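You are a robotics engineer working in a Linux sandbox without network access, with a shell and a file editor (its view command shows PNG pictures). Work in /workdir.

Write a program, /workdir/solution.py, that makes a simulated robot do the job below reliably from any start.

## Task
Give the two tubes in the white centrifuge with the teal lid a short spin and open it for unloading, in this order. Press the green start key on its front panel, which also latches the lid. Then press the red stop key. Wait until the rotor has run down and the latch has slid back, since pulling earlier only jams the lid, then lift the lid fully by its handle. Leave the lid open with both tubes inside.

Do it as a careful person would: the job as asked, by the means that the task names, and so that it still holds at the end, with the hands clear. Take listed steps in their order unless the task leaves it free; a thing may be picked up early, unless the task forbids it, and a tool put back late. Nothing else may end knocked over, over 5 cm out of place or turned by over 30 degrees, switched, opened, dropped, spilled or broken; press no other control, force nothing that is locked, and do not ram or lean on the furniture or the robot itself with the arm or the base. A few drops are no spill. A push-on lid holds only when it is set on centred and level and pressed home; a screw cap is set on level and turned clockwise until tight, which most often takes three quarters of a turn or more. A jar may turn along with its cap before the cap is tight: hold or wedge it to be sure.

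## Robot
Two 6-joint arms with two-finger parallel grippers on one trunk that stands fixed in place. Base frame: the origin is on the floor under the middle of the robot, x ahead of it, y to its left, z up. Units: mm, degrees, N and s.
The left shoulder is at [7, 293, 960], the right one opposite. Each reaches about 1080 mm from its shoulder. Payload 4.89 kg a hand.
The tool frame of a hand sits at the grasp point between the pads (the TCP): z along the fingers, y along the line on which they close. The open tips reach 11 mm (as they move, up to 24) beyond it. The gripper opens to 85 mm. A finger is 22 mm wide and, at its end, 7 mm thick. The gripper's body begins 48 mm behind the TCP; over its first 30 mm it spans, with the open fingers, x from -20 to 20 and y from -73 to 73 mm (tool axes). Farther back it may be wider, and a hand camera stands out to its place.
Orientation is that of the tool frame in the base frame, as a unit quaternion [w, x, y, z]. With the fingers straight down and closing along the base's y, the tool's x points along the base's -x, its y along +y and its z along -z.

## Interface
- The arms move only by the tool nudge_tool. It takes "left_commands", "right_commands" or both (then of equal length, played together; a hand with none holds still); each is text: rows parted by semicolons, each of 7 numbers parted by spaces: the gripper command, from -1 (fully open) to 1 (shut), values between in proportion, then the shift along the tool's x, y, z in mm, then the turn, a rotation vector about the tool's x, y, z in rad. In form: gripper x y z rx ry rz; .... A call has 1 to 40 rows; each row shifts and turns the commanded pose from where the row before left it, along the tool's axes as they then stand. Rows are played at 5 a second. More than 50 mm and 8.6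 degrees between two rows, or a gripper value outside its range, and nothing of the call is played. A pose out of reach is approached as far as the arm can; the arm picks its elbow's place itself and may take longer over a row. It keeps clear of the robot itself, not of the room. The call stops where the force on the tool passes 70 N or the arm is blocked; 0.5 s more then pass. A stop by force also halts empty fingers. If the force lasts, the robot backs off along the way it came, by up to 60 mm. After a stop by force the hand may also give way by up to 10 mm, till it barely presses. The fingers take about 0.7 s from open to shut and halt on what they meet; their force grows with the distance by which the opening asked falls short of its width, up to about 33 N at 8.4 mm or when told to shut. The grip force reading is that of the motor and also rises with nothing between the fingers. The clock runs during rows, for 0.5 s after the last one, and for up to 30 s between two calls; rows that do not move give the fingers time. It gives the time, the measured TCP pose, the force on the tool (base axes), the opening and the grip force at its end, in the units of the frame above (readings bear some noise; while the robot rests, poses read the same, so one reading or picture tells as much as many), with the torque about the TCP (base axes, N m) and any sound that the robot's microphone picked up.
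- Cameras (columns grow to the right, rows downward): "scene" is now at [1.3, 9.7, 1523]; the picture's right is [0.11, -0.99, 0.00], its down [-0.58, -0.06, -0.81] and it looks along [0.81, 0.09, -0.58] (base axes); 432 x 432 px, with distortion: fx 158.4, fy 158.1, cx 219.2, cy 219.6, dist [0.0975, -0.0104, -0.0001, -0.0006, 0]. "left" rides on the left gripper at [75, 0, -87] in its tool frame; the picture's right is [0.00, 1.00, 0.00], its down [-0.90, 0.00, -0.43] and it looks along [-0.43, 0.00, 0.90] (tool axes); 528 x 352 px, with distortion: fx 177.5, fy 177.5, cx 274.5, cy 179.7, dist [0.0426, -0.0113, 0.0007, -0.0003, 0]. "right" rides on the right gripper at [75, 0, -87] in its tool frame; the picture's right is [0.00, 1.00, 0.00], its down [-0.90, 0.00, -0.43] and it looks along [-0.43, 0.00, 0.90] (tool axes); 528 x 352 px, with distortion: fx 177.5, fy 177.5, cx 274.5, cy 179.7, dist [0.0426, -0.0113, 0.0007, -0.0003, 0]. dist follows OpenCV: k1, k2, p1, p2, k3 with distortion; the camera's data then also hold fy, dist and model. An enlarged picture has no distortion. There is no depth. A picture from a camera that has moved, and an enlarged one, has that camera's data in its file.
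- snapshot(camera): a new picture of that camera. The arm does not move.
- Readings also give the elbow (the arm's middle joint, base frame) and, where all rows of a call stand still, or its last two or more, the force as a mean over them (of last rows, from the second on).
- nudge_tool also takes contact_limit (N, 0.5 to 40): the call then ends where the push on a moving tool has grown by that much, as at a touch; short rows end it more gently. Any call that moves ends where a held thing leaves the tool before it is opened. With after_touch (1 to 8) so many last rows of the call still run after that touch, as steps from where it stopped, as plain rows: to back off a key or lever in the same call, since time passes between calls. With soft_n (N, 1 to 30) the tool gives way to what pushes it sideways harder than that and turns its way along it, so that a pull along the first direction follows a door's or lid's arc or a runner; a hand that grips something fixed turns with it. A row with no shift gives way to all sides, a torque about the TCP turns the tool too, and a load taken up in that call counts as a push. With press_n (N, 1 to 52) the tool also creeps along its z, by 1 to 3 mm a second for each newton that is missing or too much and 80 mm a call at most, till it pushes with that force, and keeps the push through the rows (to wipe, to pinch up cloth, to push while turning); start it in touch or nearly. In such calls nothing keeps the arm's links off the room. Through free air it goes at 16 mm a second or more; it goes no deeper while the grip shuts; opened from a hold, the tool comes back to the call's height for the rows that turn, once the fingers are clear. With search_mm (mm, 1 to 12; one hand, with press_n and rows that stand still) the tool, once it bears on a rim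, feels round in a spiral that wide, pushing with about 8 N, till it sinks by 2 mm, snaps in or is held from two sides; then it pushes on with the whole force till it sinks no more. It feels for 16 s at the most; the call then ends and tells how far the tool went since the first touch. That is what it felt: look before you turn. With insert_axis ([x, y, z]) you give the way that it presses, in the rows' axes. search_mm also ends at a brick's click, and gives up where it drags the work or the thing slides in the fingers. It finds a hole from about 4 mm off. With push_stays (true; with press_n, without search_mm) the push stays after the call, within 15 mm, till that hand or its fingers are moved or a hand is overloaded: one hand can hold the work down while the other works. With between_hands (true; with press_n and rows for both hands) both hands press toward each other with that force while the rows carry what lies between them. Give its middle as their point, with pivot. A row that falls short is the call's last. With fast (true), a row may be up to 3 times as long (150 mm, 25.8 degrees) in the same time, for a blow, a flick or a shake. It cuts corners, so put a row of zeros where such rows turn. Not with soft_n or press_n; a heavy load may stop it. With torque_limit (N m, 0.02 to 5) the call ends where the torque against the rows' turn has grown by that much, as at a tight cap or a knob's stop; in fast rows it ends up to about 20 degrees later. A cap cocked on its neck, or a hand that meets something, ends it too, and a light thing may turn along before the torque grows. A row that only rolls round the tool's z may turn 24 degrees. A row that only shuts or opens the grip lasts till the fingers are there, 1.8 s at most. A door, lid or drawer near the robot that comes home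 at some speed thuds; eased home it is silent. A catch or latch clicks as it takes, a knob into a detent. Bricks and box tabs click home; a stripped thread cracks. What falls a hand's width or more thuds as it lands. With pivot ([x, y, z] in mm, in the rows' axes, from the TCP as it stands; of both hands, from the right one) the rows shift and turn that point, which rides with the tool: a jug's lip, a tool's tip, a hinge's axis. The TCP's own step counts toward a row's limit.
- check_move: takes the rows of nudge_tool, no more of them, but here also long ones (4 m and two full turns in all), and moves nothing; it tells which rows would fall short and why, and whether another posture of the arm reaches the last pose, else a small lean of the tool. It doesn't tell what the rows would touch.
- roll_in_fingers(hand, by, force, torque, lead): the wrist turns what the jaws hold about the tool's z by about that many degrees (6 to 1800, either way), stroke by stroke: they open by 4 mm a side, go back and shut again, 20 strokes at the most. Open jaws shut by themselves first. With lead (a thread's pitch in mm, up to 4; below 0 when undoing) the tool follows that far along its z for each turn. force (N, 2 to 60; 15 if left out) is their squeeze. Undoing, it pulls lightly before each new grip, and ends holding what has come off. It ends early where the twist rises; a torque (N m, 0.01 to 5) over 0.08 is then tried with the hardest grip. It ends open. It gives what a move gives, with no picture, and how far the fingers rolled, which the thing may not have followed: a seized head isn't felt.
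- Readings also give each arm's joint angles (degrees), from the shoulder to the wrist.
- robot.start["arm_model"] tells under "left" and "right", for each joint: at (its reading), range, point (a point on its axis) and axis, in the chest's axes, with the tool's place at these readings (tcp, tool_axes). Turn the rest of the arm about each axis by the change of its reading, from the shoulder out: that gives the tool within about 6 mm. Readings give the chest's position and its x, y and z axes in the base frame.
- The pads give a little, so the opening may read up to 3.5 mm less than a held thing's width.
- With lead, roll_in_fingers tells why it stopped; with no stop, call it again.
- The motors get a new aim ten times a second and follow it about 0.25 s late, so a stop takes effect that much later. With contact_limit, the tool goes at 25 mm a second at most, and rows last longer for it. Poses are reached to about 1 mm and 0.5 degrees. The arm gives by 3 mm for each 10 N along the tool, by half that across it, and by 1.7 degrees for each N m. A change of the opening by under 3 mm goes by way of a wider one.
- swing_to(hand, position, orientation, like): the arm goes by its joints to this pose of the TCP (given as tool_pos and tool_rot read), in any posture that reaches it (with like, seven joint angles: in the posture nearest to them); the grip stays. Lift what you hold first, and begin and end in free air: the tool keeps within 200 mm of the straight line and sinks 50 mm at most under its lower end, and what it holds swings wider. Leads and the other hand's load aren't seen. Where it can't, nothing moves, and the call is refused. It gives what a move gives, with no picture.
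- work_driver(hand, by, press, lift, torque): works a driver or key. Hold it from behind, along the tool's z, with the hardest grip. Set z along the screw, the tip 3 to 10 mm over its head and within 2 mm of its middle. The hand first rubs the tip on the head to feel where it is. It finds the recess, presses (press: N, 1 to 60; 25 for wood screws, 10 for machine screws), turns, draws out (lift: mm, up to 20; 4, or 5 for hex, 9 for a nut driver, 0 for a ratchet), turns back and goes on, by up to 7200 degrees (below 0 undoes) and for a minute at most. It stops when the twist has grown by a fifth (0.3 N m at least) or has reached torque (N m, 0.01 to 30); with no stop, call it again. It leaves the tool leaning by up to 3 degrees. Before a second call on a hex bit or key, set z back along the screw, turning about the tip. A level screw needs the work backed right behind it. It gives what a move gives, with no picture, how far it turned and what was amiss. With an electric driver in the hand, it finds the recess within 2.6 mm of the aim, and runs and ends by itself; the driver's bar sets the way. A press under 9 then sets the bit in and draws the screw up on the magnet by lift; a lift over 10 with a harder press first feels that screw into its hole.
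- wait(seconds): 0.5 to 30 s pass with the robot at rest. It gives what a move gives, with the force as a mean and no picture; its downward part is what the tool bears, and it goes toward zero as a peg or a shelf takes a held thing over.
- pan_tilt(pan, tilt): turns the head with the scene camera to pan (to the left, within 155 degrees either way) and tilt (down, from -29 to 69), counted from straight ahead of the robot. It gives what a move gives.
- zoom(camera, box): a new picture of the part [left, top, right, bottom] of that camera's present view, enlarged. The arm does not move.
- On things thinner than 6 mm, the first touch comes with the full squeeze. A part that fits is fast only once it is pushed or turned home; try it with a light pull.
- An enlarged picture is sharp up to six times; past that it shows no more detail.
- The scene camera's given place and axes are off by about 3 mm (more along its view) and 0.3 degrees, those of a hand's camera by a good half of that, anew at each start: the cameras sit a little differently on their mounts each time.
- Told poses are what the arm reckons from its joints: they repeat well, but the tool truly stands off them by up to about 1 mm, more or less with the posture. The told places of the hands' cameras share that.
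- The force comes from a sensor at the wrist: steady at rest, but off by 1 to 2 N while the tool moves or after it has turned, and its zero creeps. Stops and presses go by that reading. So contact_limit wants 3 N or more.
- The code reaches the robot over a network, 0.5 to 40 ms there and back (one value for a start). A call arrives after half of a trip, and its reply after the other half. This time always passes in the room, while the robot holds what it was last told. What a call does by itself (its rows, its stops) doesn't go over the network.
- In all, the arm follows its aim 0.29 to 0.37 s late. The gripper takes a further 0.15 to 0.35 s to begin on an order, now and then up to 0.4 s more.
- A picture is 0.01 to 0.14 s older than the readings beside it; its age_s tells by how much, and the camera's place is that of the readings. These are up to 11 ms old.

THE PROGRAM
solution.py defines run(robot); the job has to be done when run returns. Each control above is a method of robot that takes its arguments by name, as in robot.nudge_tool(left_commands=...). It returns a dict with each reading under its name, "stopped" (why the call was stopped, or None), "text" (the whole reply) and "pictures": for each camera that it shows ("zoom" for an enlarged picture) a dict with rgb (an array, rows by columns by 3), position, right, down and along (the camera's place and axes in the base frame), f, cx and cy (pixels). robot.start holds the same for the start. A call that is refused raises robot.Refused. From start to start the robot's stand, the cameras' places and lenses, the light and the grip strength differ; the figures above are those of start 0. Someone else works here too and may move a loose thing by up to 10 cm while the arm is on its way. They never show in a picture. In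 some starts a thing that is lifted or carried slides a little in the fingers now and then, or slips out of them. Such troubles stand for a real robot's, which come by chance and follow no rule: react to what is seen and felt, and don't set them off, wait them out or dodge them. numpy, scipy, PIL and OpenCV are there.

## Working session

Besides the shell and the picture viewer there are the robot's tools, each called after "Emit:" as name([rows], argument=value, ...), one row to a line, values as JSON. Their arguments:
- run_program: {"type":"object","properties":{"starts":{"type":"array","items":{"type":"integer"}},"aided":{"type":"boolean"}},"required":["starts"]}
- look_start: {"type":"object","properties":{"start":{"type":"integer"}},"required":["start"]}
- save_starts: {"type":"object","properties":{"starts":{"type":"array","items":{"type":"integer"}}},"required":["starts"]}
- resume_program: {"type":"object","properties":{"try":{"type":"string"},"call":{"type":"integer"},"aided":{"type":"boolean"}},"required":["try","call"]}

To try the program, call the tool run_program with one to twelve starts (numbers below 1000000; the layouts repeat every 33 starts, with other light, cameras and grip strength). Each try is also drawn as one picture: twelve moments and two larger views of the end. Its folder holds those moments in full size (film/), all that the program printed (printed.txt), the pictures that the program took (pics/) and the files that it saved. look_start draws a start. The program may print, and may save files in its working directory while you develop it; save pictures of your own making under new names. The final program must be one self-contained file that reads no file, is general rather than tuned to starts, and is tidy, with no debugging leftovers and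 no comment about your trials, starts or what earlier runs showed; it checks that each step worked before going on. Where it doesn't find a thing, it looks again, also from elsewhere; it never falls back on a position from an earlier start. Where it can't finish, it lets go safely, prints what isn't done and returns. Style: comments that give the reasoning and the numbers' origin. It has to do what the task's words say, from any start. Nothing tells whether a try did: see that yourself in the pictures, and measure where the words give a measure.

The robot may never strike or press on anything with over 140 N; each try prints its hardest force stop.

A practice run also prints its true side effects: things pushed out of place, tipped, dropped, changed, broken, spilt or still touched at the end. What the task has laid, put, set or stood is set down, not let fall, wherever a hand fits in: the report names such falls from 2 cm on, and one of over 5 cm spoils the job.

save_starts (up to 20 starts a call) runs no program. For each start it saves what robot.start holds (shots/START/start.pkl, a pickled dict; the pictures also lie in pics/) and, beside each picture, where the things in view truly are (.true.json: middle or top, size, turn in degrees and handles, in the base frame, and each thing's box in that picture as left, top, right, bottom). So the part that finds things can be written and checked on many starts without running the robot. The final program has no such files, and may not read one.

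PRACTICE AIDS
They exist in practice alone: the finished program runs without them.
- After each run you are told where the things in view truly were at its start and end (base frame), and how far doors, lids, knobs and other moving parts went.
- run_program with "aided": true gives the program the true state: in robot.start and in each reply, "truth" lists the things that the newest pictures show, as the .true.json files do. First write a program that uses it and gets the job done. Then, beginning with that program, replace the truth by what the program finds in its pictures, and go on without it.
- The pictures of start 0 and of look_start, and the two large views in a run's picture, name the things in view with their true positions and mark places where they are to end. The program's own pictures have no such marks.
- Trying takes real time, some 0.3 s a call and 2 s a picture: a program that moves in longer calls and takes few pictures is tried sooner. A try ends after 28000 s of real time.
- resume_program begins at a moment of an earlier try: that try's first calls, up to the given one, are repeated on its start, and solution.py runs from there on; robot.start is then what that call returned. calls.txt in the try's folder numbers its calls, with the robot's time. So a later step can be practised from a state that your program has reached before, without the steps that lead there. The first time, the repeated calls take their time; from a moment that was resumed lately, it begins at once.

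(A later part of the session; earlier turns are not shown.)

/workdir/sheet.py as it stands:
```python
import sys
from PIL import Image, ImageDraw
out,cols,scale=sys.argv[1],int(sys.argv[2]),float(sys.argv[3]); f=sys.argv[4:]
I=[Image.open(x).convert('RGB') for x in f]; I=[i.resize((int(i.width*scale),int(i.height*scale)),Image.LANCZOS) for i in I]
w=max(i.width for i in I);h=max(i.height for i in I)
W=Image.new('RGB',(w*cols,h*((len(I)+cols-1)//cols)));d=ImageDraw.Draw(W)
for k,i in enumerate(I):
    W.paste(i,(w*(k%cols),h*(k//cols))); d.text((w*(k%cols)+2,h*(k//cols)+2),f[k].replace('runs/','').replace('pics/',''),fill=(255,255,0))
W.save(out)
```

```bash
cd /workdir && for s in 3 4 5; do echo == $s; sed -e 's/stopped in row \([0-9]*\) ([a-z ]*): the force on the tool changed by as much as was asked; the commanded pose now lies on the row.s line, as far along as the tool got/TOUCH \1/g' -e 's/stop None \[\] \[\]//' runs/011_start$s/printed.txt | grep -v "wait {" | cut -c1-200 | head -n 85; done; ls runs/011_start{3,4,5}/pics/*png | xargs -n1 basename | tr '\n' ' '
```

```text
== 3
2 snapshot {'camera': 'scene'}
3 zoom {'camera': 'scene', 'box': [141, 171, 257, 287]}
   match scene (64, array([ 906.4,   20.8, 1018.8]), np.float64(-0.12), np.float64(0.38))
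4 t 5.5 right 17 None [549.9, -14.4, 994.4] F [-1.5, 0.2, 0.7] w 0.0 23.0 q [39, 22, 0, 117, 187, 121, 25] 
6 snapshot {'camera': 'right'}
   match right (30, array([ 902.1,   20.3, 1024.3]), np.float64(0.17), np.float64(0.02))
   fused [ 902.8   20.  1023.8] bar- [ 902.8   20.4 1023.8] -0.1
7 t 9.8 left 12 None [600.7, -45.1, 1142.1] F [0.4, -0.2, -0.1] w 85.2 0.0 q [32, 25, 0, 62, 95, 95, 31] 
9 snapshot {'camera': 'left'}
   match left (28, array([ 901.5,   20.5, 1024.9]), np.float64(-0.99), np.float64(0.15))
   fused [ 902.7   18.9 1023.8] bar- [ 902.7   20.1 1023.8] -0.29
10 zoom {'camera': 'right', 'box': [283, 127, 411, 212]}
   read_display ready
11 zoom {'camera': 'left', 'box': [233, 152, 315, 207]}
   latch_gap 0.6882164478302002
12 t 12.1 right 2 None [584.5, -14.5, 944.7] F [-1.7, 1.2, 0.8] w 0.0 23.9 q [36, 30, 0, 115, 194, 119, 23] 
13 t 17.1 right 23 8.0 [581.7, -14.5, 944.4] F [0.9, 0.0, -0.3] w 0.0 23.6 q [37, 30, 0, 115, 194, 120, 23] stop None ['a touch in row 18; it went on from row 23', 'heard: click'] []
14 t 18.4 right 3 None [546.3, -14.0, 999.8] F [0.7, 0.0, -0.8] w 0.0 23.5 q [39, 21, 0, 117, 186, 121, 25] 
15 zoom {'camera': 'right', 'box': [282, 123, 407, 207]}
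   read_display spinning
17 zoom {'camera': 'left', 'box': [233, 152, 315, 207]}
   latch_gap 0.3101683259010315
18 zoom {'camera': 'right', 'box': [282, 123, 407, 207]}
   read_display spinning
19 t 23.2 right 3 None [584.3, -57.2, 944.2] F [0.2, 0.1, 0.3] w 0.0 23.2 q [32, 27, 0, 120, 198, 116, 20] 
20 t 28.3 right 23 8.0 [581.5, -56.6, 944.0] F [-0.3, -0.3, -1.5] w 0.0 23.4 q [33, 27, 0, 120, 198, 117, 21] stop None ['a touch in row 18; it went on from row 23', 'heard: click'] []
21 t 29.8 right 4 None [546.3, -15.3, 1000.2] F [0.5, -0.5, -0.9] w 0.0 23.1 q [39, 21, 0, 117, 186, 121, 25] 
22 zoom {'camera': 'right', 'box': [283, 123, 408, 206]}
   read_display stopped
24 zoom {'camera': 'left', 'box': [233, 152, 315, 207]}
   latch_gap 0.6804201602935791
25 t 36.5 right 17 None [358.5, -145.2, 1368.1] F [0.5, -1.0, -1.1] w 0.0 24.0 q [24, -5, 0, 60, 55, 90, 24] 
   pitch 70.0
   pitch 61.0
36 t 39.8 left 13 None [641.7, 52.6, 1145.8] F [0.6, -2.6, -0.2] w 26.4 0.0 q [16, 11, 0, 87, 123, 76, 105] 
38 snapshot {'camera': 'left'}
   match left (32, array([ 906.1,   19.9, 1026.3]), np.float64(-0.08), np.float64(0.04))
   fused [ 904.9   20.8 1023.9] bar- [ 904.9   21.6 1023.9] -0.2
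39 t 42.5 left 4 None [660.1, 36.1, 1102.2] F [0.3, -2.5, -0.1] w 26.4 0.1 q [17, 16, 0, 88, 129, 76, 106] 
40 t 44.6 left 7 8.0 [670.1, 25.4, 1075.8] F [0.3, -0.5, 0.3] w 26.4 0.0 q [18, 19, 0, 88, 132, 77, 107] 
41 t 46.2 left 3 None [670.8, 25.3, 1075.9] F [3.8, -1.4, 2.1] w 10.1 23.3 q [18, 19, 0, 88, 132, 77, 107] 
42 t 49.3 left 12 10.0 [672.8, 25.4, 1086.9] F [1.5, 0.5, -4.3] w 10.1 23.1 q [18, 19, 0, 86, 129, 77, 107] 
43 t 52.0 left 6 20.0 [688.0, 25.5, 1133.7] F [-2.2, -1.5, -3.1] w 10.1 23.1 q [17, 19, 0, 78, 122, 76, 106] 
44 t 54.6 left 6 20.0 [712.2, 25.4, 1176.5] F [-5.2, 0.2, 0.3] w 10.1 23.2 q [16, 22, 0, 68, 114, 76, 106] 
45 t 57.3 left 6 20.0 [745.8, 25.3, 1213.2] F [-3.8, -0.4, -0.3] w 10.1 23.3 q [16, 27, 0, 56, 107, 75, 105] 
46 t 60.0 left 6 20.0 [785.9, 25.4, 1242.0] F [-3.5, 1.2, 0.6] w 10.1 24.2 q [15, 34, 0, 40, 98, 75, 104] 
47 t 62.1 left 6 20.0 [818.5, 25.6, 1256.8] F [-3.0, -1.8, 0.6] w 10.1 23.7 q [14, 43, 0, 24, 90, 75, 103] 
48 t 64.2 left 3 None [818.8, 25.6, 1256.9] F [0.4, -0.9, -0.2] w 18.5 0.1 q [14, 43, 0, 23, 90, 75, 103] 
49 t 65.8 left 5 None [805.9, 41.0, 1294.5] F [-0.2, -0.7, -0.4] w 18.5 0.1 q [13, 42, 0, 18, 85, 75, 103] 
51 snapshot {'camera': 'left'}
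   lid_angle None
Setback: the lid is not where the hand let go of it
52 t 68.6 left 5 None [790.3, 57.7, 1336.1] F [0.0, -1.0, -0.2] w 18.5 0.0 q [12, 47, 0, 2, 72, 74, 102] stop None ['left hand out of reach, approached as far as the arm can: row 5 (row 5: joint 3 at 
53 t 71.9 left 13 None [350.0, 163.4, 1369.5] F [-0.5, 1.3, 0.6] w 18.5 0.1 q [21, -7, 0, 62, 54, 90, 22] 
55 snapshot {'camera': 'scene'}
56 zoom {'camera': 'scene', 'box': [139, 207, 251, 319]}
   match scene (32, array([ 905.6,   20.8, 1019. ]), np.float64(-0.06), np.float64(0.22))
   pitch 70.0
   pitch 61.0
67 t 76.2 left 12 None [735.6, 109.7, 1347.0] F [0.8, -0.5, 0.5] w 85.2 0.1 q [5, 20, 0, 50, 97, 62, 95] 
69 snapshot {'camera': 'left'}
   lid_angle 60.5
70 t 79.1 left 6 None [737.2, 51.5, 1278.3] F [0.9, -0.9, -0.1] w 85.2 0.0 q [11, 19, 0, 64, 117, 66, 100] 
71 t 80.4 left 3 None [754.0, 32.1, 1249.1] F [0.0, -0.7, 0.6] w 85.2 0.0 q [12, 22, 0, 65, 122, 67, 102] 
72 t 82.5 left 7 8.0 [765.2, 16.6, 1224.8] F [0.5, -0.2, 0.1] w 85.2 0.0 q [13, 25, 0, 64, 124, 67, 102] 
73 t 89.5 left 32 15.0 [895.1, 16.8, 1238.9] F [-0.5, 0.3, 0.2] w 85.2 0.2 q [11, 49, 0, 22, 104, 66, 100] 
74 t 93.1 left 14 6.0 [917.5, 16.4, 1236.2] F [-2.6, 0.5, 1.4] w 85.9 0.9 q [11, 60, 0, 1, 96, 66, 100] stop TOUCH 14 ["TOUCH 14"] []
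75 t 95.0 left 6 None [891.9, 47.4, 1279.6] F [-0.2, 0.4, -0.1] w 85.2 0.1 q [9, 50, 0, 14, 97, 64, 98] 
76 t 97.1 left 6 None [735.4, 110.2, 1348.9] F [0.1, 0.6, -1.0] w 85.2 0.1 q [5, 20, 0, 50, 98, 62, 96] 
78 snapshot {'camera': 'left'}
   lid_angle 96.5
   tubes_inside True
79 t 101.5 left 13 None [351.5, 163.9, 1369.0] F [-0.6, 1.6, 0.0] w 85.2 0.0 q [21, -8, 0, 62, 54, 90, 21] 
Done: the tubes are spun and the lid is open.
== 4
2 snapshot {'camera': 'scene'}
3 zoom {'camera': 'scene', 'box': [138, 173, 255, 289]}
   match scene (64, array([ 862.3,  122.4, 1026.6]), np.float64(-0.29), np.float64(0.19))
4 t 5.5 right 17 None [505.2, 88.8, 1002.3] F [-4.1, 2.2, 1.1] w 0.0 35.7 q [50, 26, 0, 106, 175, 129, 35] 
6 snapshot {'camera': 'right'}
   match right (31, array([ 853.9,  122.2, 1024. ]), np.float64(-0.27), np.float64(0.07))
   fused [ 855.6  121.2 1024.1] bar- [ 855.6  122.2 1024.1] -0.27
7 t 9.6 left 11 None [553.9, 57.8, 1142.4] F [0.2, 0.1, 0.2] w 85.2 0.0 q [25, 10, 0, 82, 100, 94, 25] 
9 snapshot {'camera': 'left'}
   match left (38, array([ 854. ,  122.6, 1026. ]), np.float64(-0.53), np.float64(0.16))
   fused [ 854.9  121.  1024.6] bar- [ 854.9  122.3 1024.6] -0.31
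10 zoom {'camera': 'right', 'box': [282, 119, 411, 205]}
   read_display ready
11 zoom {'camera': 'left', 'box': [233, 152, 315, 207]}
   latch_gap 0.7341208457946777
12 t 11.9 right 2 None [536.9, 87.2, 946.1] F [-4.2, 2.6, 1.3] w 0.0 36.1 q [48, 34, 0, 106, 183, 128, 33] 
13 t 16.5 right 23 8.0 [532.0, 86.8, 944.8] F [0.6, 0.1, -0.9] w 0.0 36.5 q [48, 34, 0, 106, 183, 128, 33] stop None ['a touch in row 16; it went on from row 23', 'heard: click'] []
14 t 17.7 right 3 None [498.3, 88.9, 999.5] F [1.4, -0.1, -0.8] w 0.0 36.4 q [51, 26, 0, 107, 175, 130, 36] 
15 zoom {'camera': 'right', 'box': [282, 124, 407, 208]}
   read_display spinning
17 zoom {'camera': 'left', 'box': [233, 152, 315, 207]}
   latch_gap 0.418029248714447
18 zoom {'camera': 'right', 'box': [282, 124, 407, 208]}
   read_display spinning
19 t 22.6 right 3 None [537.1, 44.0, 945.7] F [-0.1, 0.5, -0.3] w 0.0 36.4 q [45, 31, 0, 112, 188, 125, 30] 
20 t 27.2 right 23 8.0 [532.3, 44.7, 945.7] F [0.5, -0.3, -0.3] w 0.0 36.4 q [45, 31, 0, 112, 187, 126, 30] stop None ['a touch in row 17; it went on from row 23', 'heard: click'] []
21 t 28.7 right 4 None [498.8, 87.9, 1000.8] F [-0.2, -0.2, -0.2] w 0.0 36.0 q [51, 26, 0, 107, 175, 130, 36] 
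22 zoom {'camera': 'right', 'box': [282, 123, 407, 207]}
   read_display stopped
24 zoom {'camera': 'left', 'box': [233, 152, 315, 207]}
   latch_gap 0.7351348996162415
25 t 35.3 right 17 None [366.8, -123.2, 1389.8] F [4.5, -2.5, -1.4] w 0.0 36.3 q [26, 0, 0, 51, 51, 90, 26] 
   pitch 78.0
   pitch 70.0
31 t 38.7 left 13 None [605.4, 153.9, 1149.8] F [-1.6, -0.5, 1.8] w 26.0 0.0 q [6, 4, 0, 92, 109, 71, 96] 
33 snapshot {'camera': 'left'}
   match left (32, array([ 856.6,  122.6, 1024.9]), np.float64(0.05), np.float64(0.22))
   fused [ 855.5  122.3 1024.4] bar- [ 855.5  123.  1024.4] -0.19
34 t 41.4 left 4 None [616.2, 137.2, 1104.3] F [-1.6, -0.4, 2.8] w 26.0 0.1 q [7, 7, 0, 95, 116, 72, 97] 
35 t 43.4 left 7 8.0 [622.2, 127.2, 1076.8] F [0.3, 0.0, -0.7] w 26.0 0.2 q [8, 9, 0, 97, 120, 72, 98] 
36 t 45.2 left 3 None [622.2, 127.3, 1076.8] F [-1.4, -0.4, -1.0] w 10.0 25.5 q [8, 9, 0, 97, 120, 72, 98] 
37 t 48.3 left 12 10.0 [624.5, 126.9, 1087.8] F [-2.5, 0.3, -2.6] w 10.0 25.5 q [8, 9, 0, 95, 118, 72, 98] 
38 t 50.9 left 6 20.0 [640.1, 126.9, 1136.0] F [-1.2, -2.7, -3.2] w 10.0 25.4 q [8, 10, 0, 87, 111, 72, 98] 
39 t 53.6 left 6 20.0 [664.7, 127.1, 1177.8] F [-4.6, 0.8, -1.3] w 10.0 26.2 q [8, 13, 0, 77, 104, 72, 97] 
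40 t 56.2 left 6 20.0 [697.9, 127.1, 1213.9] F [-1.8, -0.4, -1.6] w 10.0 25.8 q [7, 18, 0, 66, 97, 71, 97] 
41 t 58.8 left 6 20.0 [738.0, 127.1, 1242.5] F [-2.8, -1.0, -0.2] w 10.0 25.8 q [7, 24, 0, 52, 90, 71, 96] 
42 t 61.5 left 6 20.0 [782.3, 127.1, 1261.9] F [-2.0, -1.1, -0.3] w 10.0 25.9 q [6, 34, 0, 35, 82, 71, 96] 
43 t 63.3 left 6 20.0 [802.7, 127.1, 1267.1] F [-2.2, -0.5, -0.5] w 10.0 25.3 q [6, 39, 0, 24, 77, 71, 96] 
44 t 65.0 left 3 None [803.8, 127.1, 1266.0] F [0.1, 0.6, 0.3] w 18.4 0.0 q [6, 39, 0, 26, 78, 71, 96] 
45 t 66.6 left 5 None [794.7, 142.4, 1307.7] F [0.4, 0.3, -1.0] w 18.4 0.0 q [5, 43, 0, 10, 67, 71, 95] 
47 snapshot {'camera': 'left'}
   lid_angle None
Setback: the lid is not where the hand let go of it
48 t 68.8 left 5 None [791.0, 146.2, 1318.2] F [-0.2, 0.1, -0.6] w 18.4 0.1 q [5, 46, 0, 1, 62, 71, 95] stop None ['left hand out of reach, approached as far as the arm can: row 2 (row 2: joint 3 at i
49 t 72.2 left 14 None [327.0, 209.7, 1367.5] F [2.3, 0.6, -1.4] w 18.4 0.0 q [15, -14, 0, 66, 53, 90, 15] 
51 snapshot {'camera': 'scene'}
52 zoom {'camera': 'scene', 'box': [135, 210, 243, 318]}
   match scene (32, array([ 862.7,  122.4, 1026. ]), np.float64(-0.25), np.float64(0.19))
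   pitch 76.0
   pitch 68.0
59 t 76.5 left 12 None [692.6, 211.3, 1355.3] F [-0.5, 1.1, 0.0] w 85.2 0.1 q [-5, 10, 0, 61, 92, 58, 84] 
61 snapshot {'camera': 'left'}
   lid_angle 66.0
62 t 79.5 left 6 None [721.5, 153.6, 1302.9] F [-0.4, 1.1, 0.4] w 85.2 0.1 q [1, 15, 0, 62, 100, 60, 91] 
63 t 80.8 left 3 None [733.8, 133.3, 1269.5] F [-1.0, 0.7, 0.8] w 85.2 0.0 q [3, 17, 0, 64, 104, 61, 93] 
64 t 82.6 left 6 8.0 [743.0, 117.6, 1246.6] F [1.1, 0.2, -1.2] w 85.2 0.1 q [4, 18, 0, 66, 109, 62, 94] 
65 t 89.7 left 32 15.0 [850.8, 117.2, 1252.5] F [-1.7, -0.2, 1.3] w 85.2 0.1 q [4, 37, 0, 38, 99, 61, 94] 
66 t 93.1 left 14 6.0 [872.8, 116.9, 1250.5] F [-2.3, -1.9, 4.8] w 86.0 0.2 q [4, 41, 0, 30, 96, 61, 94] stop TOUCH 14 ["TOUCH 14"] []
67 t 95.2 left 7 None [852.7, 147.9, 1296.0] F [1.0, -0.6, 0.4] w 85.2 0.0 q [1, 39, 0, 27, 88, 60, 91] 
68 t 97.0 left 6 None [694.4, 212.3, 1355.9] F [0.7, 0.3, 0.7] w 85.2 0.0 q [-5, 10, 0, 61, 93, 58, 84] 
70 snapshot {'camera': 'left'}
   lid_angle 92.0
Setback: the lid stands at only 92 degrees
71 t 101.4 left 13 None [325.6, 209.4, 1368.9] F [2.7, -0.8, -0.9] w 85.2 0.0 q [15, -14, 0, 66, 52, 90, 15] 
73 snapshot {'camera': 'scene'}
74 zoom {'camera': 'scene', 'box': [144, 137, 252, 245]}
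75 zoom {'camera': 'scene', 'box': [135, 210, 243, 318]}
   match scene (32, array([ 862.5,  122.5, 1026.1]), np.float64(-0.23), np.float64(0.09))
   pitch 76.0
   pitch 68.0
82 t 105.8 left 13 None [692.7, 210.7, 1355.3] F [0.6, -0.5, 0.5] w 85.2 0.0 q [-5, 10, 0, 60, 92, 58, 84] 
84 snapshot {'camera': 'left'}
   lid_angle 91.5
85 t 109.8 left 11 None [824.5, 153.1, 1309.5] F [0.4, 0.2, 0.0] w 85.2 0.1 q [1, 33, 0, 35, 91, 60, 91] 
86 t 111.0 left 3 None [836.7, 132.4, 1276.8] F [1.4, -0.1, 0.2] w 85.2 0.1 q [2, 35, 0, 37, 95, 61, 92] 
== 5
2 snapshot {'camera': 'scene'}
3 zoom {'camera': 'scene', 'box': [163, 201, 251, 289]}
   match scene (64, array([ 854.9,   71.2, 1026.1]), np.float64(0.04), np.float64(0.27))
4 t 5.0 right 16 None [498.7, 36.3, 1001.7] F [-0.8, 2.9, 0.0] w 0.0 17.2 q [47, 22, 0, 115, 180, 127, 32] 
6 snapshot {'camera': 'right'}
   match right (30, array([ 853.6,   73.1, 1023.8]), np.float64(-0.13), np.float64(0.13))
   fused [ 853.9   73.1 1024.1] bar- [ 853.9   72.9 1024.1] 0.05
7 t 8.9 left 11 None [552.5, 7.8, 1142.3] F [-0.4, -1.0, 0.1] w 85.2 0.0 q [30, 15, 0, 76, 98, 95, 30] 
9 snapshot {'camera': 'left'}
   match left (44, array([ 852.3,   72.9, 1028.3]), np.float64(-0.23), np.float64(0.24))
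   fused [ 853.6   72.7 1025.2] bar- [ 853.6   72.8 1025.2] -0.03
10 zoom {'camera': 'right', 'box': [284, 122, 410, 206]}
   read_display ready
11 zoom {'camera': 'left', 'box': [232, 153, 315, 207]}
   latch_gap 0.7232910394668579
12 t 11.2 right 2 None [536.2, 37.6, 946.5] F [-1.3, 3.4, 0.3] w 0.0 17.8 q [44, 30, 0, 113, 189, 124, 29] 
13 t 16.0 right 23 8.0 [531.7, 37.7, 945.0] F [0.4, 0.1, -0.9] w 0.0 18.2 q [45, 30, 0, 113, 189, 125, 30] stop None ['a touch in row 18; it went on from row 23', 'heard: click'] []
14 t 17.2 right 3 None [497.5, 38.3, 1000.7] F [0.1, -0.1, -0.7] w 0.0 17.2 q [47, 22, 0, 115, 181, 127, 32] 
15 zoom {'camera': 'right', 'box': [282, 123, 407, 207]}
   read_display spinning
17 zoom {'camera': 'left', 'box': [232, 153, 315, 207]}
   latch_gap 0.4159870445728302
18 zoom {'camera': 'right', 'box': [282, 123, 407, 207]}
   read_display spinning
19 t 22.0 right 3 None [536.3, -5.6, 946.5] F [0.2, 0.1, -0.4] w 0.0 18.1 q [41, 27, 0, 119, 194, 122, 26] 
20 t 26.8 right 23 8.0 [532.4, -5.6, 944.9] F [0.2, -0.5, -0.5] w 0.0 17.0 q [41, 27, 0, 119, 194, 122, 26] stop None ['a touch in row 18; it went on from row 23', 'heard: click'] []
21 t 28.2 right 4 None [497.4, 37.4, 1000.7] F [0.7, -0.3, -1.0] w 0.0 17.8 q [47, 22, 0, 115, 181, 127, 32] 
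22 zoom {'camera': 'right', 'box': [283, 123, 408, 207]}
   read_display stopped
24 zoom {'camera': 'left', 'box': [232, 153, 315, 207]}
   latch_gap 0.7316045761108398
25 t 35.4 right 16 None [356.4, -153.3, 1367.3] F [1.0, -3.4, -0.2] w 0.0 18.1 q [22, -6, 0, 61, 55, 89, 22] 
   pitch 76.0
   pitch 68.0
32 t 38.7 left 13 None [600.9, 104.0, 1150.3] F [1.2, -3.9, -0.4] w 26.0 0.1 q [11, 5, 0, 92, 114, 73, 102] 
34 snapshot {'camera': 'left'}
   match left (32, array([ 853.4,   73.3, 1027. ]), np.float64(-0.24), np.float64(0.23))
   fused [ 853.7   72.7 1025.2] bar- [ 853.7   72.8 1025.2] -0.03
35 t 41.3 left 4 None [613.2, 87.4, 1104.2] F [1.9, -3.1, -0.1] w 26.0 0.0 q [13, 8, 0, 94, 121, 74, 103] 
36 t 43.1 left 6 8.0 [620.1, 76.8, 1077.1] F [-1.1, -0.1, 0.4] w 26.0 0.1 q [14, 11, 0, 95, 124, 74, 103] 
37 t 44.7 left 3 None [621.5, 76.7, 1077.5] F [2.3, -0.9, -0.5] w 10.0 14.1 q [14, 11, 0, 95, 124, 74, 103] 
38 t 47.7 left 12 10.0 [623.8, 76.7, 1087.5] F [4.6, -0.5, -3.8] w 10.0 14.3 q [14, 11, 0, 94, 123, 74, 103] 
39 t 50.3 left 6 20.0 [638.8, 76.6, 1135.7] F [0.2, 1.4, -2.8] w 10.0 13.3 q [13, 12, 0, 86, 115, 74, 103] 
40 t 52.9 left 6 20.0 [663.5, 76.5, 1178.7] F [-6.6, -0.2, 1.2] w 10.0 14.2 q [12, 15, 0, 76, 108, 73, 102] 
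41 t 55.5 left 6 20.0 [696.8, 76.6, 1215.5] F [-4.6, 0.4, 1.3] w 10.0 14.2 q [12, 19, 0, 64, 101, 73, 101] 
42 t 58.1 left 6 20.0 [737.2, 76.5, 1243.6] F [-3.8, 0.5, 1.5] w 10.0 14.7 q [11, 26, 0, 50, 93, 73, 101] 
43 t 60.6 left 6 20.0 [782.5, 76.5, 1262.9] F [-2.9, -0.6, 2.3] w 10.0 14.5 q [10, 36, 0, 32, 85, 72, 100] 
44 t 62.4 left 6 20.0 [794.3, 76.7, 1266.0] F [-2.2, -0.3, 1.9] w 10.0 14.0 q [10, 39, 0, 26, 82, 72, 100] 
45 t 64.5 left 3 None [794.4, 76.8, 1266.1] F [0.6, 0.4, -0.3] w 17.6 0.0 q [10, 39, 0, 26, 82, 72, 100] 
46 t 66.1 left 5 None [785.1, 91.3, 1305.5] F [0.7, 0.0, -0.6] w 17.6 0.1 q [9, 41, 0, 15, 73, 72, 99] 
48 snapshot {'camera': 'left'}
   lid_angle None
Setback: the lid is not where the hand let go of it
49 t 68.2 left 4 None [779.3, 100.3, 1325.8] F [0.9, 0.6, -1.0] w 17.6 0.1 q [9, 46, 0, 3, 65, 72, 99] stop None ['left hand out of reach, approached as far as the arm can: row 2 (row 2: joint 3 at it
50 t 71.6 left 14 None [334.7, 195.8, 1367.9] F [-0.7, 2.7, 0.5] w 17.6 0.1 q [17, -12, 0, 65, 53, 90, 17] 
52 snapshot {'camera': 'scene'}
53 zoom {'camera': 'scene', 'box': [158, 230, 244, 315]}
   match scene (32, array([ 855.8,   71.2, 1025.6]), np.float64(0.16), np.float64(0.04))
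   pitch 76.0
   pitch 68.0
60 t 76.1 left 13 None [685.6, 163.1, 1356.0] F [0.5, -0.7, 0.0] w 85.2 0.1 q [0, 10, 0, 61, 97, 60, 91] 
62 snapshot {'camera': 'left'}
   lid_angle 65.5
63 t 79.0 left 6 None [711.6, 102.4, 1301.1] F [0.7, 0.3, 1.0] w 85.2 0.1 q [6, 16, 0, 62, 103, 63, 97] 
64 t 80.2 left 3 None [724.4, 81.8, 1269.0] F [-0.1, 0.4, 0.3] w 85.2 0.1 q [8, 18, 0, 64, 108, 63, 98] 
65 t 82.0 left 6 8.0 [735.3, 67.3, 1244.6] F [0.4, 0.2, -0.1] w 85.2 0.0 q [9, 20, 0, 65, 111, 63, 99] 
66 t 89.0 left 32 15.0 [843.4, 68.7, 1253.0] F [-1.9, -0.9, 1.7] w 85.2 0.1 q [8, 38, 0, 36, 100, 64, 98] 
67 t 92.4 left 14 6.0 [869.9, 68.8, 1246.4] F [-0.7, 0.1, -0.1] w 85.2 0.0 q [8, 44, 0, 27, 96, 63, 98] 
68 t 94.2 left 6 None [850.2, 98.4, 1294.7] F [-0.4, -0.7, -0.3] w 85.2 0.1 q [5, 41, 0, 23, 90, 62, 96] 
69 t 96.0 left 6 None [685.3, 162.1, 1355.4] F [0.7, 0.0, -0.3] w 85.2 0.0 q [0, 10, 0, 62, 97, 60, 90] 
71 snapshot {'camera': 'left'}
   lid_angle 84.5
Setback: the lid stands at only 84 degrees
72 t 100.3 left 13 None [334.7, 195.3, 1367.9] F [-0.2, 2.8, 0.0] w 85.2 0.1 q [17, -12, 0, 65, 54, 90, 17] 
74 snapshot {'camera': 'scene'}
75 zoom {'camera': 'scene', 'box': [168, 175, 247, 255]}
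76 zoom {'camera': 'scene', 'box': [158, 229, 243, 315]}
   match scene (32, array([ 855.9,   71.2, 1024.8]), np.float64(0.17), np.float64(0.16))
   pitch 76.0
   pitch 68.0
83 t 104.6 left 13 None [686.4, 161.7, 1354.2] F [0.1, -0.2, 0.0] w 85.2 0.0 q [0, 10, 0, 61, 96, 61, 91] 
85 snapshot {'camera': 'left'}
   lid_angle 85.0
86 t 108.1 left 9 None [790.8, 102.8, 1310.0] F [0.0, 0.2, -0.3] w 85.2 0.1 q [5, 29, 0, 42, 96, 62, 96] 
87 t 109.5 left 3 None [803.1, 82.8, 1279.1] F [0.1, -0.3, 0.0] w 85.2 0.1 q [7, 31, 0, 43, 100, 63, 98] 
000_left.png 000_right.png 000_scene.png 002_scene.png 003_zoom.png 007_right.png 010_left.png 011_zoom.png 012_zoom.png 018_zoom.png 020_zoom.png 021_zoom.png 027_zoom.png 029_zoom.png 044_left.png 062_left.png 067_scene.png 068_zoom.png 081_left.png 093_left.png 000_left.png 000_right.png 000_scene.png 002_scene.png 003_zoom.png 007_right.png 010_left.png 011_zoom.png 012_zoom.png 018_zoom.png 020_zoom.png 021_zoom.png 026_zoom.png 028_zoom.png 038_left.png 057_left.png 062_scene.png 063_zoom.png 072_left.png 084_left.png 088_scene.png 089_zoom.png 090_zoom.png 099_left.png 000_left.png 000_right.png 000_scene.png 002_scene.png 003_zoom.png 006_right.png 010_left.png 011_zoom.png 012_zoom.png 017_zoom.png 019_zoom.png 020_zoom.png 026_zoom.png 028_zoom.png 039_left.png 058_left.png 063_scene.png 064_zoom.png 073_left.png 085_left.png 089_scene.png 090_zoom.png 091_zoom.png 100_left.png 112_left.png 
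```

```bash
cd /workdir && python3 sheet.py pics/a.png 3 1.0 runs/011_start3/pics/{062,081,093}_left.png runs/011_start4/pics/{057,072,084}_left.png runs/011_start5/pics/{073,085,112}_left.png runs/011_start5/pics/{063_scene,089_scene,090_zoom}.png
```

```text
(no output)
```

View /workdir/pics/a.png

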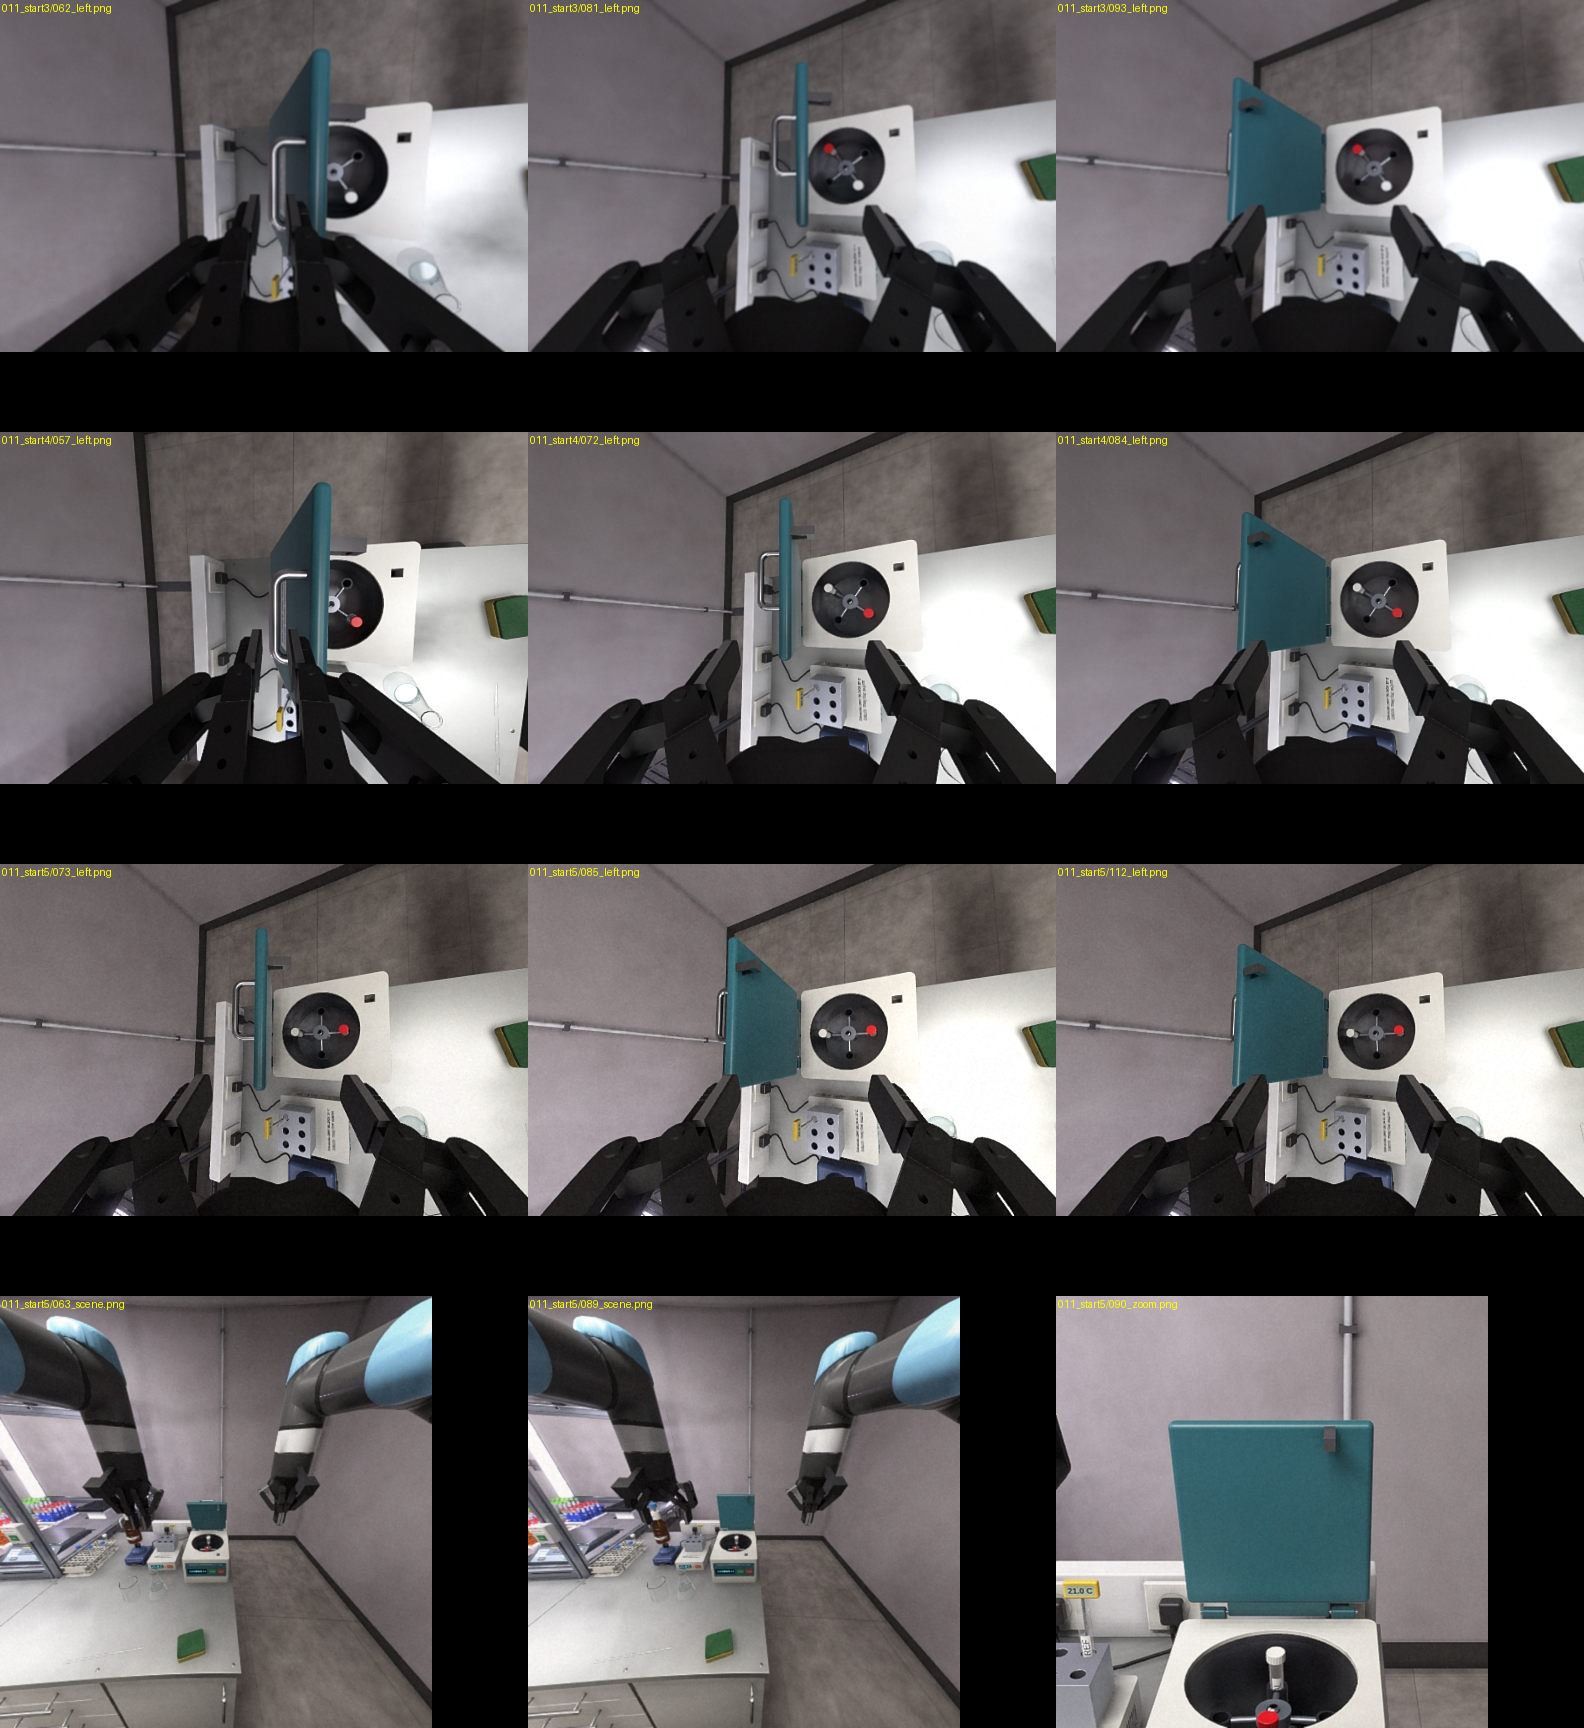

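```bash
cd /workdir && cat e6.py clr.py kin.py; sed -e 's/stopped in row \([0-9]*\) ([a-z ]*): the force on the tool changed by as much as was asked; the commanded pose now lies on the row.s line, as far along as the tool got/TOUCH \1/g' runs/009_start0/printed.txt | tail -14 | cut -c1-330
```

```text
def run(robot):
    b=Bot(robot); T={t['name']:t for t in robot.start['truth']}
    p=np.array(T['centrifuge lid']['pivot'])
    h='right'; b.grip[h]=1
    R=frame(dirv(35,0),[-1,0,0])
    def tip(P): return np.array(P,float)-R@[-11,0,24]
    ks=p+[-280,-35,-84]; kr=p+[-280,-78,-84]
    b.go(h,[(tip(p+[-340,-40,150]),R)],tag='over')
    look=(tip(p+[-330,-35,-30]),R)
    b.go(h,[look])
    def views():
      for dep,y in ((48,-56),(55,-56),(62,-56),(55,-65),(55,-74)):
        RL=frame(dirv(dep+25.5,0),[-1,0,0]); B=p+[-241,y,-21]
        b.go('left',[(B-260*dirv(dep,0)-RL@[75,0,-87],RL)])
        c=b.cams['left']; u,v=c['cx'],c['cy']
        robot.zoom(camera='left',box=[int(u-24),int(v-16),int(u+24),int(v+16)])
    views()
    for k in (ks,):
        b.go(h,[(tip(k+[-12,0,0]),R)],tag='before')
        rows=b.rows(h,[(tip(k+[10,0,0]),R)],step=1.2)+[[1,*(R.T@[-15,0,0]),0,0,0]]
        b.play(h,rows,'press',contact_limit=8,after_touch=1)
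        b.go(h,[look],tag='back')
    views()
import numpy as np
from kin import reach
from scipy.spatial import ConvexHull
def circ(y,z,r): a=np.linspace(0,6.28,16); return np.c_[y+r*np.cos(a),z+r*np.sin(a)]
def prism(P,hx):
    V=P[ConvexHull(P).vertices]; E=np.vstack([np.linspace(a,b,max(2,int(np.linalg.norm(a-b)))) for a,b in zip(V,np.roll(V,-1,0))])
    return np.vstack([np.c_[np.full(len(E),x),s*E[:,0],E[:,1]] for x in (-hx,0,hx) for s in (-1,1)])
def grip(w):
    yj=w/2+7.5; zj=-77.5+np.sqrt(57.5**2-(yj-13.2)**2); a=np.radians(38-45*w/85); de=(30.6+31.8*np.cos(a),-83.5+31.8*np.sin(a))
    return dict(pad=prism(np.array([[w/2,zj+7],[w/2+7.5,zj+7],[w/2,zj+44.5],[w/2+7.5,zj+44.5]]),11),
      fol=prism(np.vstack([circ(yj,zj,6),circ(yj+18,zj-6.5,5),[[yj+5,zj+25],[yj,zj+25]]]),13.5),
      spr=prism(np.vstack([circ(yj,zj,6),circ(13.2,-77.5,6)]),19.5),
      cou=prism(np.vstack([circ(yj+18,zj-6.5,6),circ(*de,6)]),13.5),
      palm=prism(np.array([[0,-55],[37,-55],[0,-78],[37,-78]]),20),
      body=prism(np.array([[0,-78],[40,-78],[0,-140],[40,-140]]),40))
def clear(w,al,psi,depth,low,rad=0):
    f,s=np.radians([-al,psi]); z=np.array([np.cos(s)*np.cos(f),-np.sin(s),-np.cos(s)*np.sin(f)]); up=np.array([np.sin(f),0,np.cos(f)])
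    R=np.column_stack([np.cross(up,z),up,z]); P=np.array([-231,0,41])-depth*z-low*up; o={}
    for k,G in grip(w).items():
        Q=G@R.T+P; d=np.abs(Q-[-125.5,0,4])-(np.array([125.5,109,8])-rad)
        o[k]=(np.linalg.norm(np.maximum(d,0),axis=1)+np.minimum(d.max(1),0)-rad).min()
    k=min(o,key=o.get); return '%5.1f%-4s'%(o[k],k)
import numpy as np
def reach(h,P,z):
    """distance shoulder-wrist1, for TCP P and tool z"""
    s=1 if h=='left' else -1
    w=np.array(P,float)-242*np.array(z)-[60,420*s,960]
    rho=np.hypot(w[0],w[1]); yaw=np.arctan2(w[1],w[0])+s*np.arcsin(134/rho)
    r=np.array([np.cos(yaw),np.sin(yaw),0]); a=np.array([-r[1],r[0],0])
    a5=np.cross(z,a); n=np.linalg.norm(a5); a5/=n
    w1=w+s*134*a-100*a5
    return np.linalg.norm(w1),np.degrees(np.arcsin(min(1,n))),w1+[60,420*s,960]
if __name__=='__main__':
  print(reach('left',[357.3,151.5,1395.5],[0,0,-1]))
  for piv in ([906,22,1024],[856,72,1024],[856,122,1024]):
   for h in ('left','right'):
    for th in (60,70,80,85,90,95):
      t=np.radians(th); s=1 if h=='left' else -1
      H=np.array(piv)+[-231*np.cos(t)+41*np.sin(t),s*15,231*np.sin(t)+41*np.cos(t)]
      o=[]
      for psi in (0,15,30,45,60):
        best=None
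        for phi in range(0,120):
          f,p=np.radians([phi,psi]); z=np.array([np.cos(p)*np.cos(f),-s*np.sin(p),-np.cos(p)*np.sin(f)])
          if reach(h,H-14*z,z)[0]<813: best=phi
        o.append(best)
      print(piv,h,th,o)
grip t 40.8 left [669.6, 26.3, 1072.0] F [-0.5, 0.7, 2.3] T [0.22, 0.41, -0.38] w 9.9 18.1 q [14.9, 17.1, 0.0, 98.9, 152.1, 68.3, 103.4] stop None [] [-0.0, -0.0, -0.0, -0.0]
lift 10 t 43.1 left [680.2, 26.4, 1110.6] F [-6.6, -3.4, -1.8] T [0.01, 0.05, -0.32] w 9.6 18.8 q [14.2, 16.4, 0.0, 93.2, 144.2, 67.0, 103.0] stop None [] [-0.0, -0.0, 9.9, -0.0]
lift 30 t 47.2 left [722.9, 26.5, 1183.4] F [-2.5, -4.6, -1.2] T [-0.04, 0.2, -0.63] w 9.9 18.9 q [13.2, 19.3, 0.0, 77.7, 130.5, 66.4, 102.7] stop None [] [-0.0, -0.0, 30.6, 3762.0, -0.0]
lift 50 t 51.1 left [784.8, 27.2, 1234.8] F [-2.2, -8.3, -1.0] T [0.11, 0.12, -0.5] w 9.9 19.1 q [12.0, 28.2, 0.0, 56.3, 115.5, 65.7, 101.6] stop None [] [-0.0, -0.0, 50.2, 3762.0, -0.0]
lift 70 t 55.0 left [858.5, 27.5, 1263.1] F [-6.5, -11.6, 0.1] T [0.6, 0.62, -0.41] w 9.9 18.7 q [10.9, 46.1, 0.0, 20.5, 94.8, 65.6, 100.6] stop None [] [-0.0, -0.0, 69.5, 3762.0]
grip t 57.3 left [857.8, 27.4, 1262.9] F [-0.1, 0.7, 0.7] T [-0.02, 0.03, -0.03] w 17.1 0.0 q [11.0, 46.8, 0.0, 18.9, 93.2, 65.6, 99.9] stop None [] [-0.0, -0.0, 69.0, 3762.0]
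 t 58.7 left [852.2, 52.3, 1295.6] F [-0.3, -0.4, -0.2] T [0.03, -0.06, 0.05] w 17.7 0.1 q [8.9, 41.3, 0.0, 26.1, 98.3, 63.9, 101.6] stop None [] [-0.0, -0.0, 70.1, 3762.0]
 t 60.2 left [820.8, 61.8, 1307.9] F [0.3, 0.3, -0.2] T [-0.03, 0.01, -0.05] w 17.7 0.0 q [9.1, 27.6, 0.0, 53.2, 124.1, 65.9, 97.6] stop None [] [-0.0, -0.0, 70.1, 3762.0]
 t 62.0 left [782.5, 62.7, 1264.9] F [0.1, -0.4, -0.3] T [0.01, -0.02, 0.03] w 85.2 0.1 q [10.2, 19.9, 0.0, 75.9, 148.8, 68.3, 96.8] stop None [] [-0.0, -0.0, 70.1, 3762.0, -0.0]
 t 63.9 left [816.4, 36.3, 1236.4] F [0.1, -0.5, 0.4] T [0.06, 0.04, 0.05] w 85.2 0.1 q [11.9, 26.4, 0.0, 70.9, 150.9, 69.4, 98.3] stop None [] [-0.0, -0.0, 70.1, 3762.0, -0.0]
push t 68.7 left [897.8, 33.4, 1244.9] F [-0.7, -0.9, 3.2] T [0.04, -0.14, 0.0] w 85.2 0.5 q [10.2, 42.8, 0.0, 36.0, 119.4, 66.2, 98.9] stop None [] [-0.0, -0.0, 89.7, 3762.0]
push t 72.2 left [922.0, 32.1, 1243.6] F [-1.4, 0.6, 1.4] T [0.04, 0.01, 0.01] w 86.1 0.2 q [9.9, 51.7, 0.0, 18.2, 107.6, 65.7, 99.0] stop TOUCH 15 ["TOUCH 15"] [-0.0, -0.0, 95.0, 3762.0]
 t 74.2 left [891.2, 61.8, 1282.6] F [0.3, -0.5, 0.3] T [0.08, 0.05, 0.0] w 85.2 0.0 q [8.0, 43.7, 0.0, 26.7, 106.8, 64.4, 97.4] stop None [] [-0.0, -0.0, 95.0, 3762.0]
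 t 76.1 left [756.0, 122.1, 1354.4] F [0.4, -0.6, 0.5] T [0.1, 0.08, 0.01] w 85.2 0.0 q [4.2, 19.9, 0.0, 51.8, 103.8, 62.2, 94.0] stop None [] [-0.0, -0.0, 95.0, 3762.0]
```

```bash
cd /workdir && python3 - <<'EOF'
from PIL import Image
a=Image.open('runs/009_start0/pics/059_right.png').convert('RGB').resize((1056,704),Image.LANCZOS)
b=Image.open('runs/011_start4/pics/072_left.png').convert('RGB').crop((300,180,476,298)).resize((1056,704),Image.LANCZOS).point(lambda v:int(255*(v/255)**.5))
W=Image.new('RGB',(1056,1408)); W.paste(a,(0,0)); W.paste(b,(0,704)); W.save('pics/a.png')
EOF
```

```text
(no output)
```

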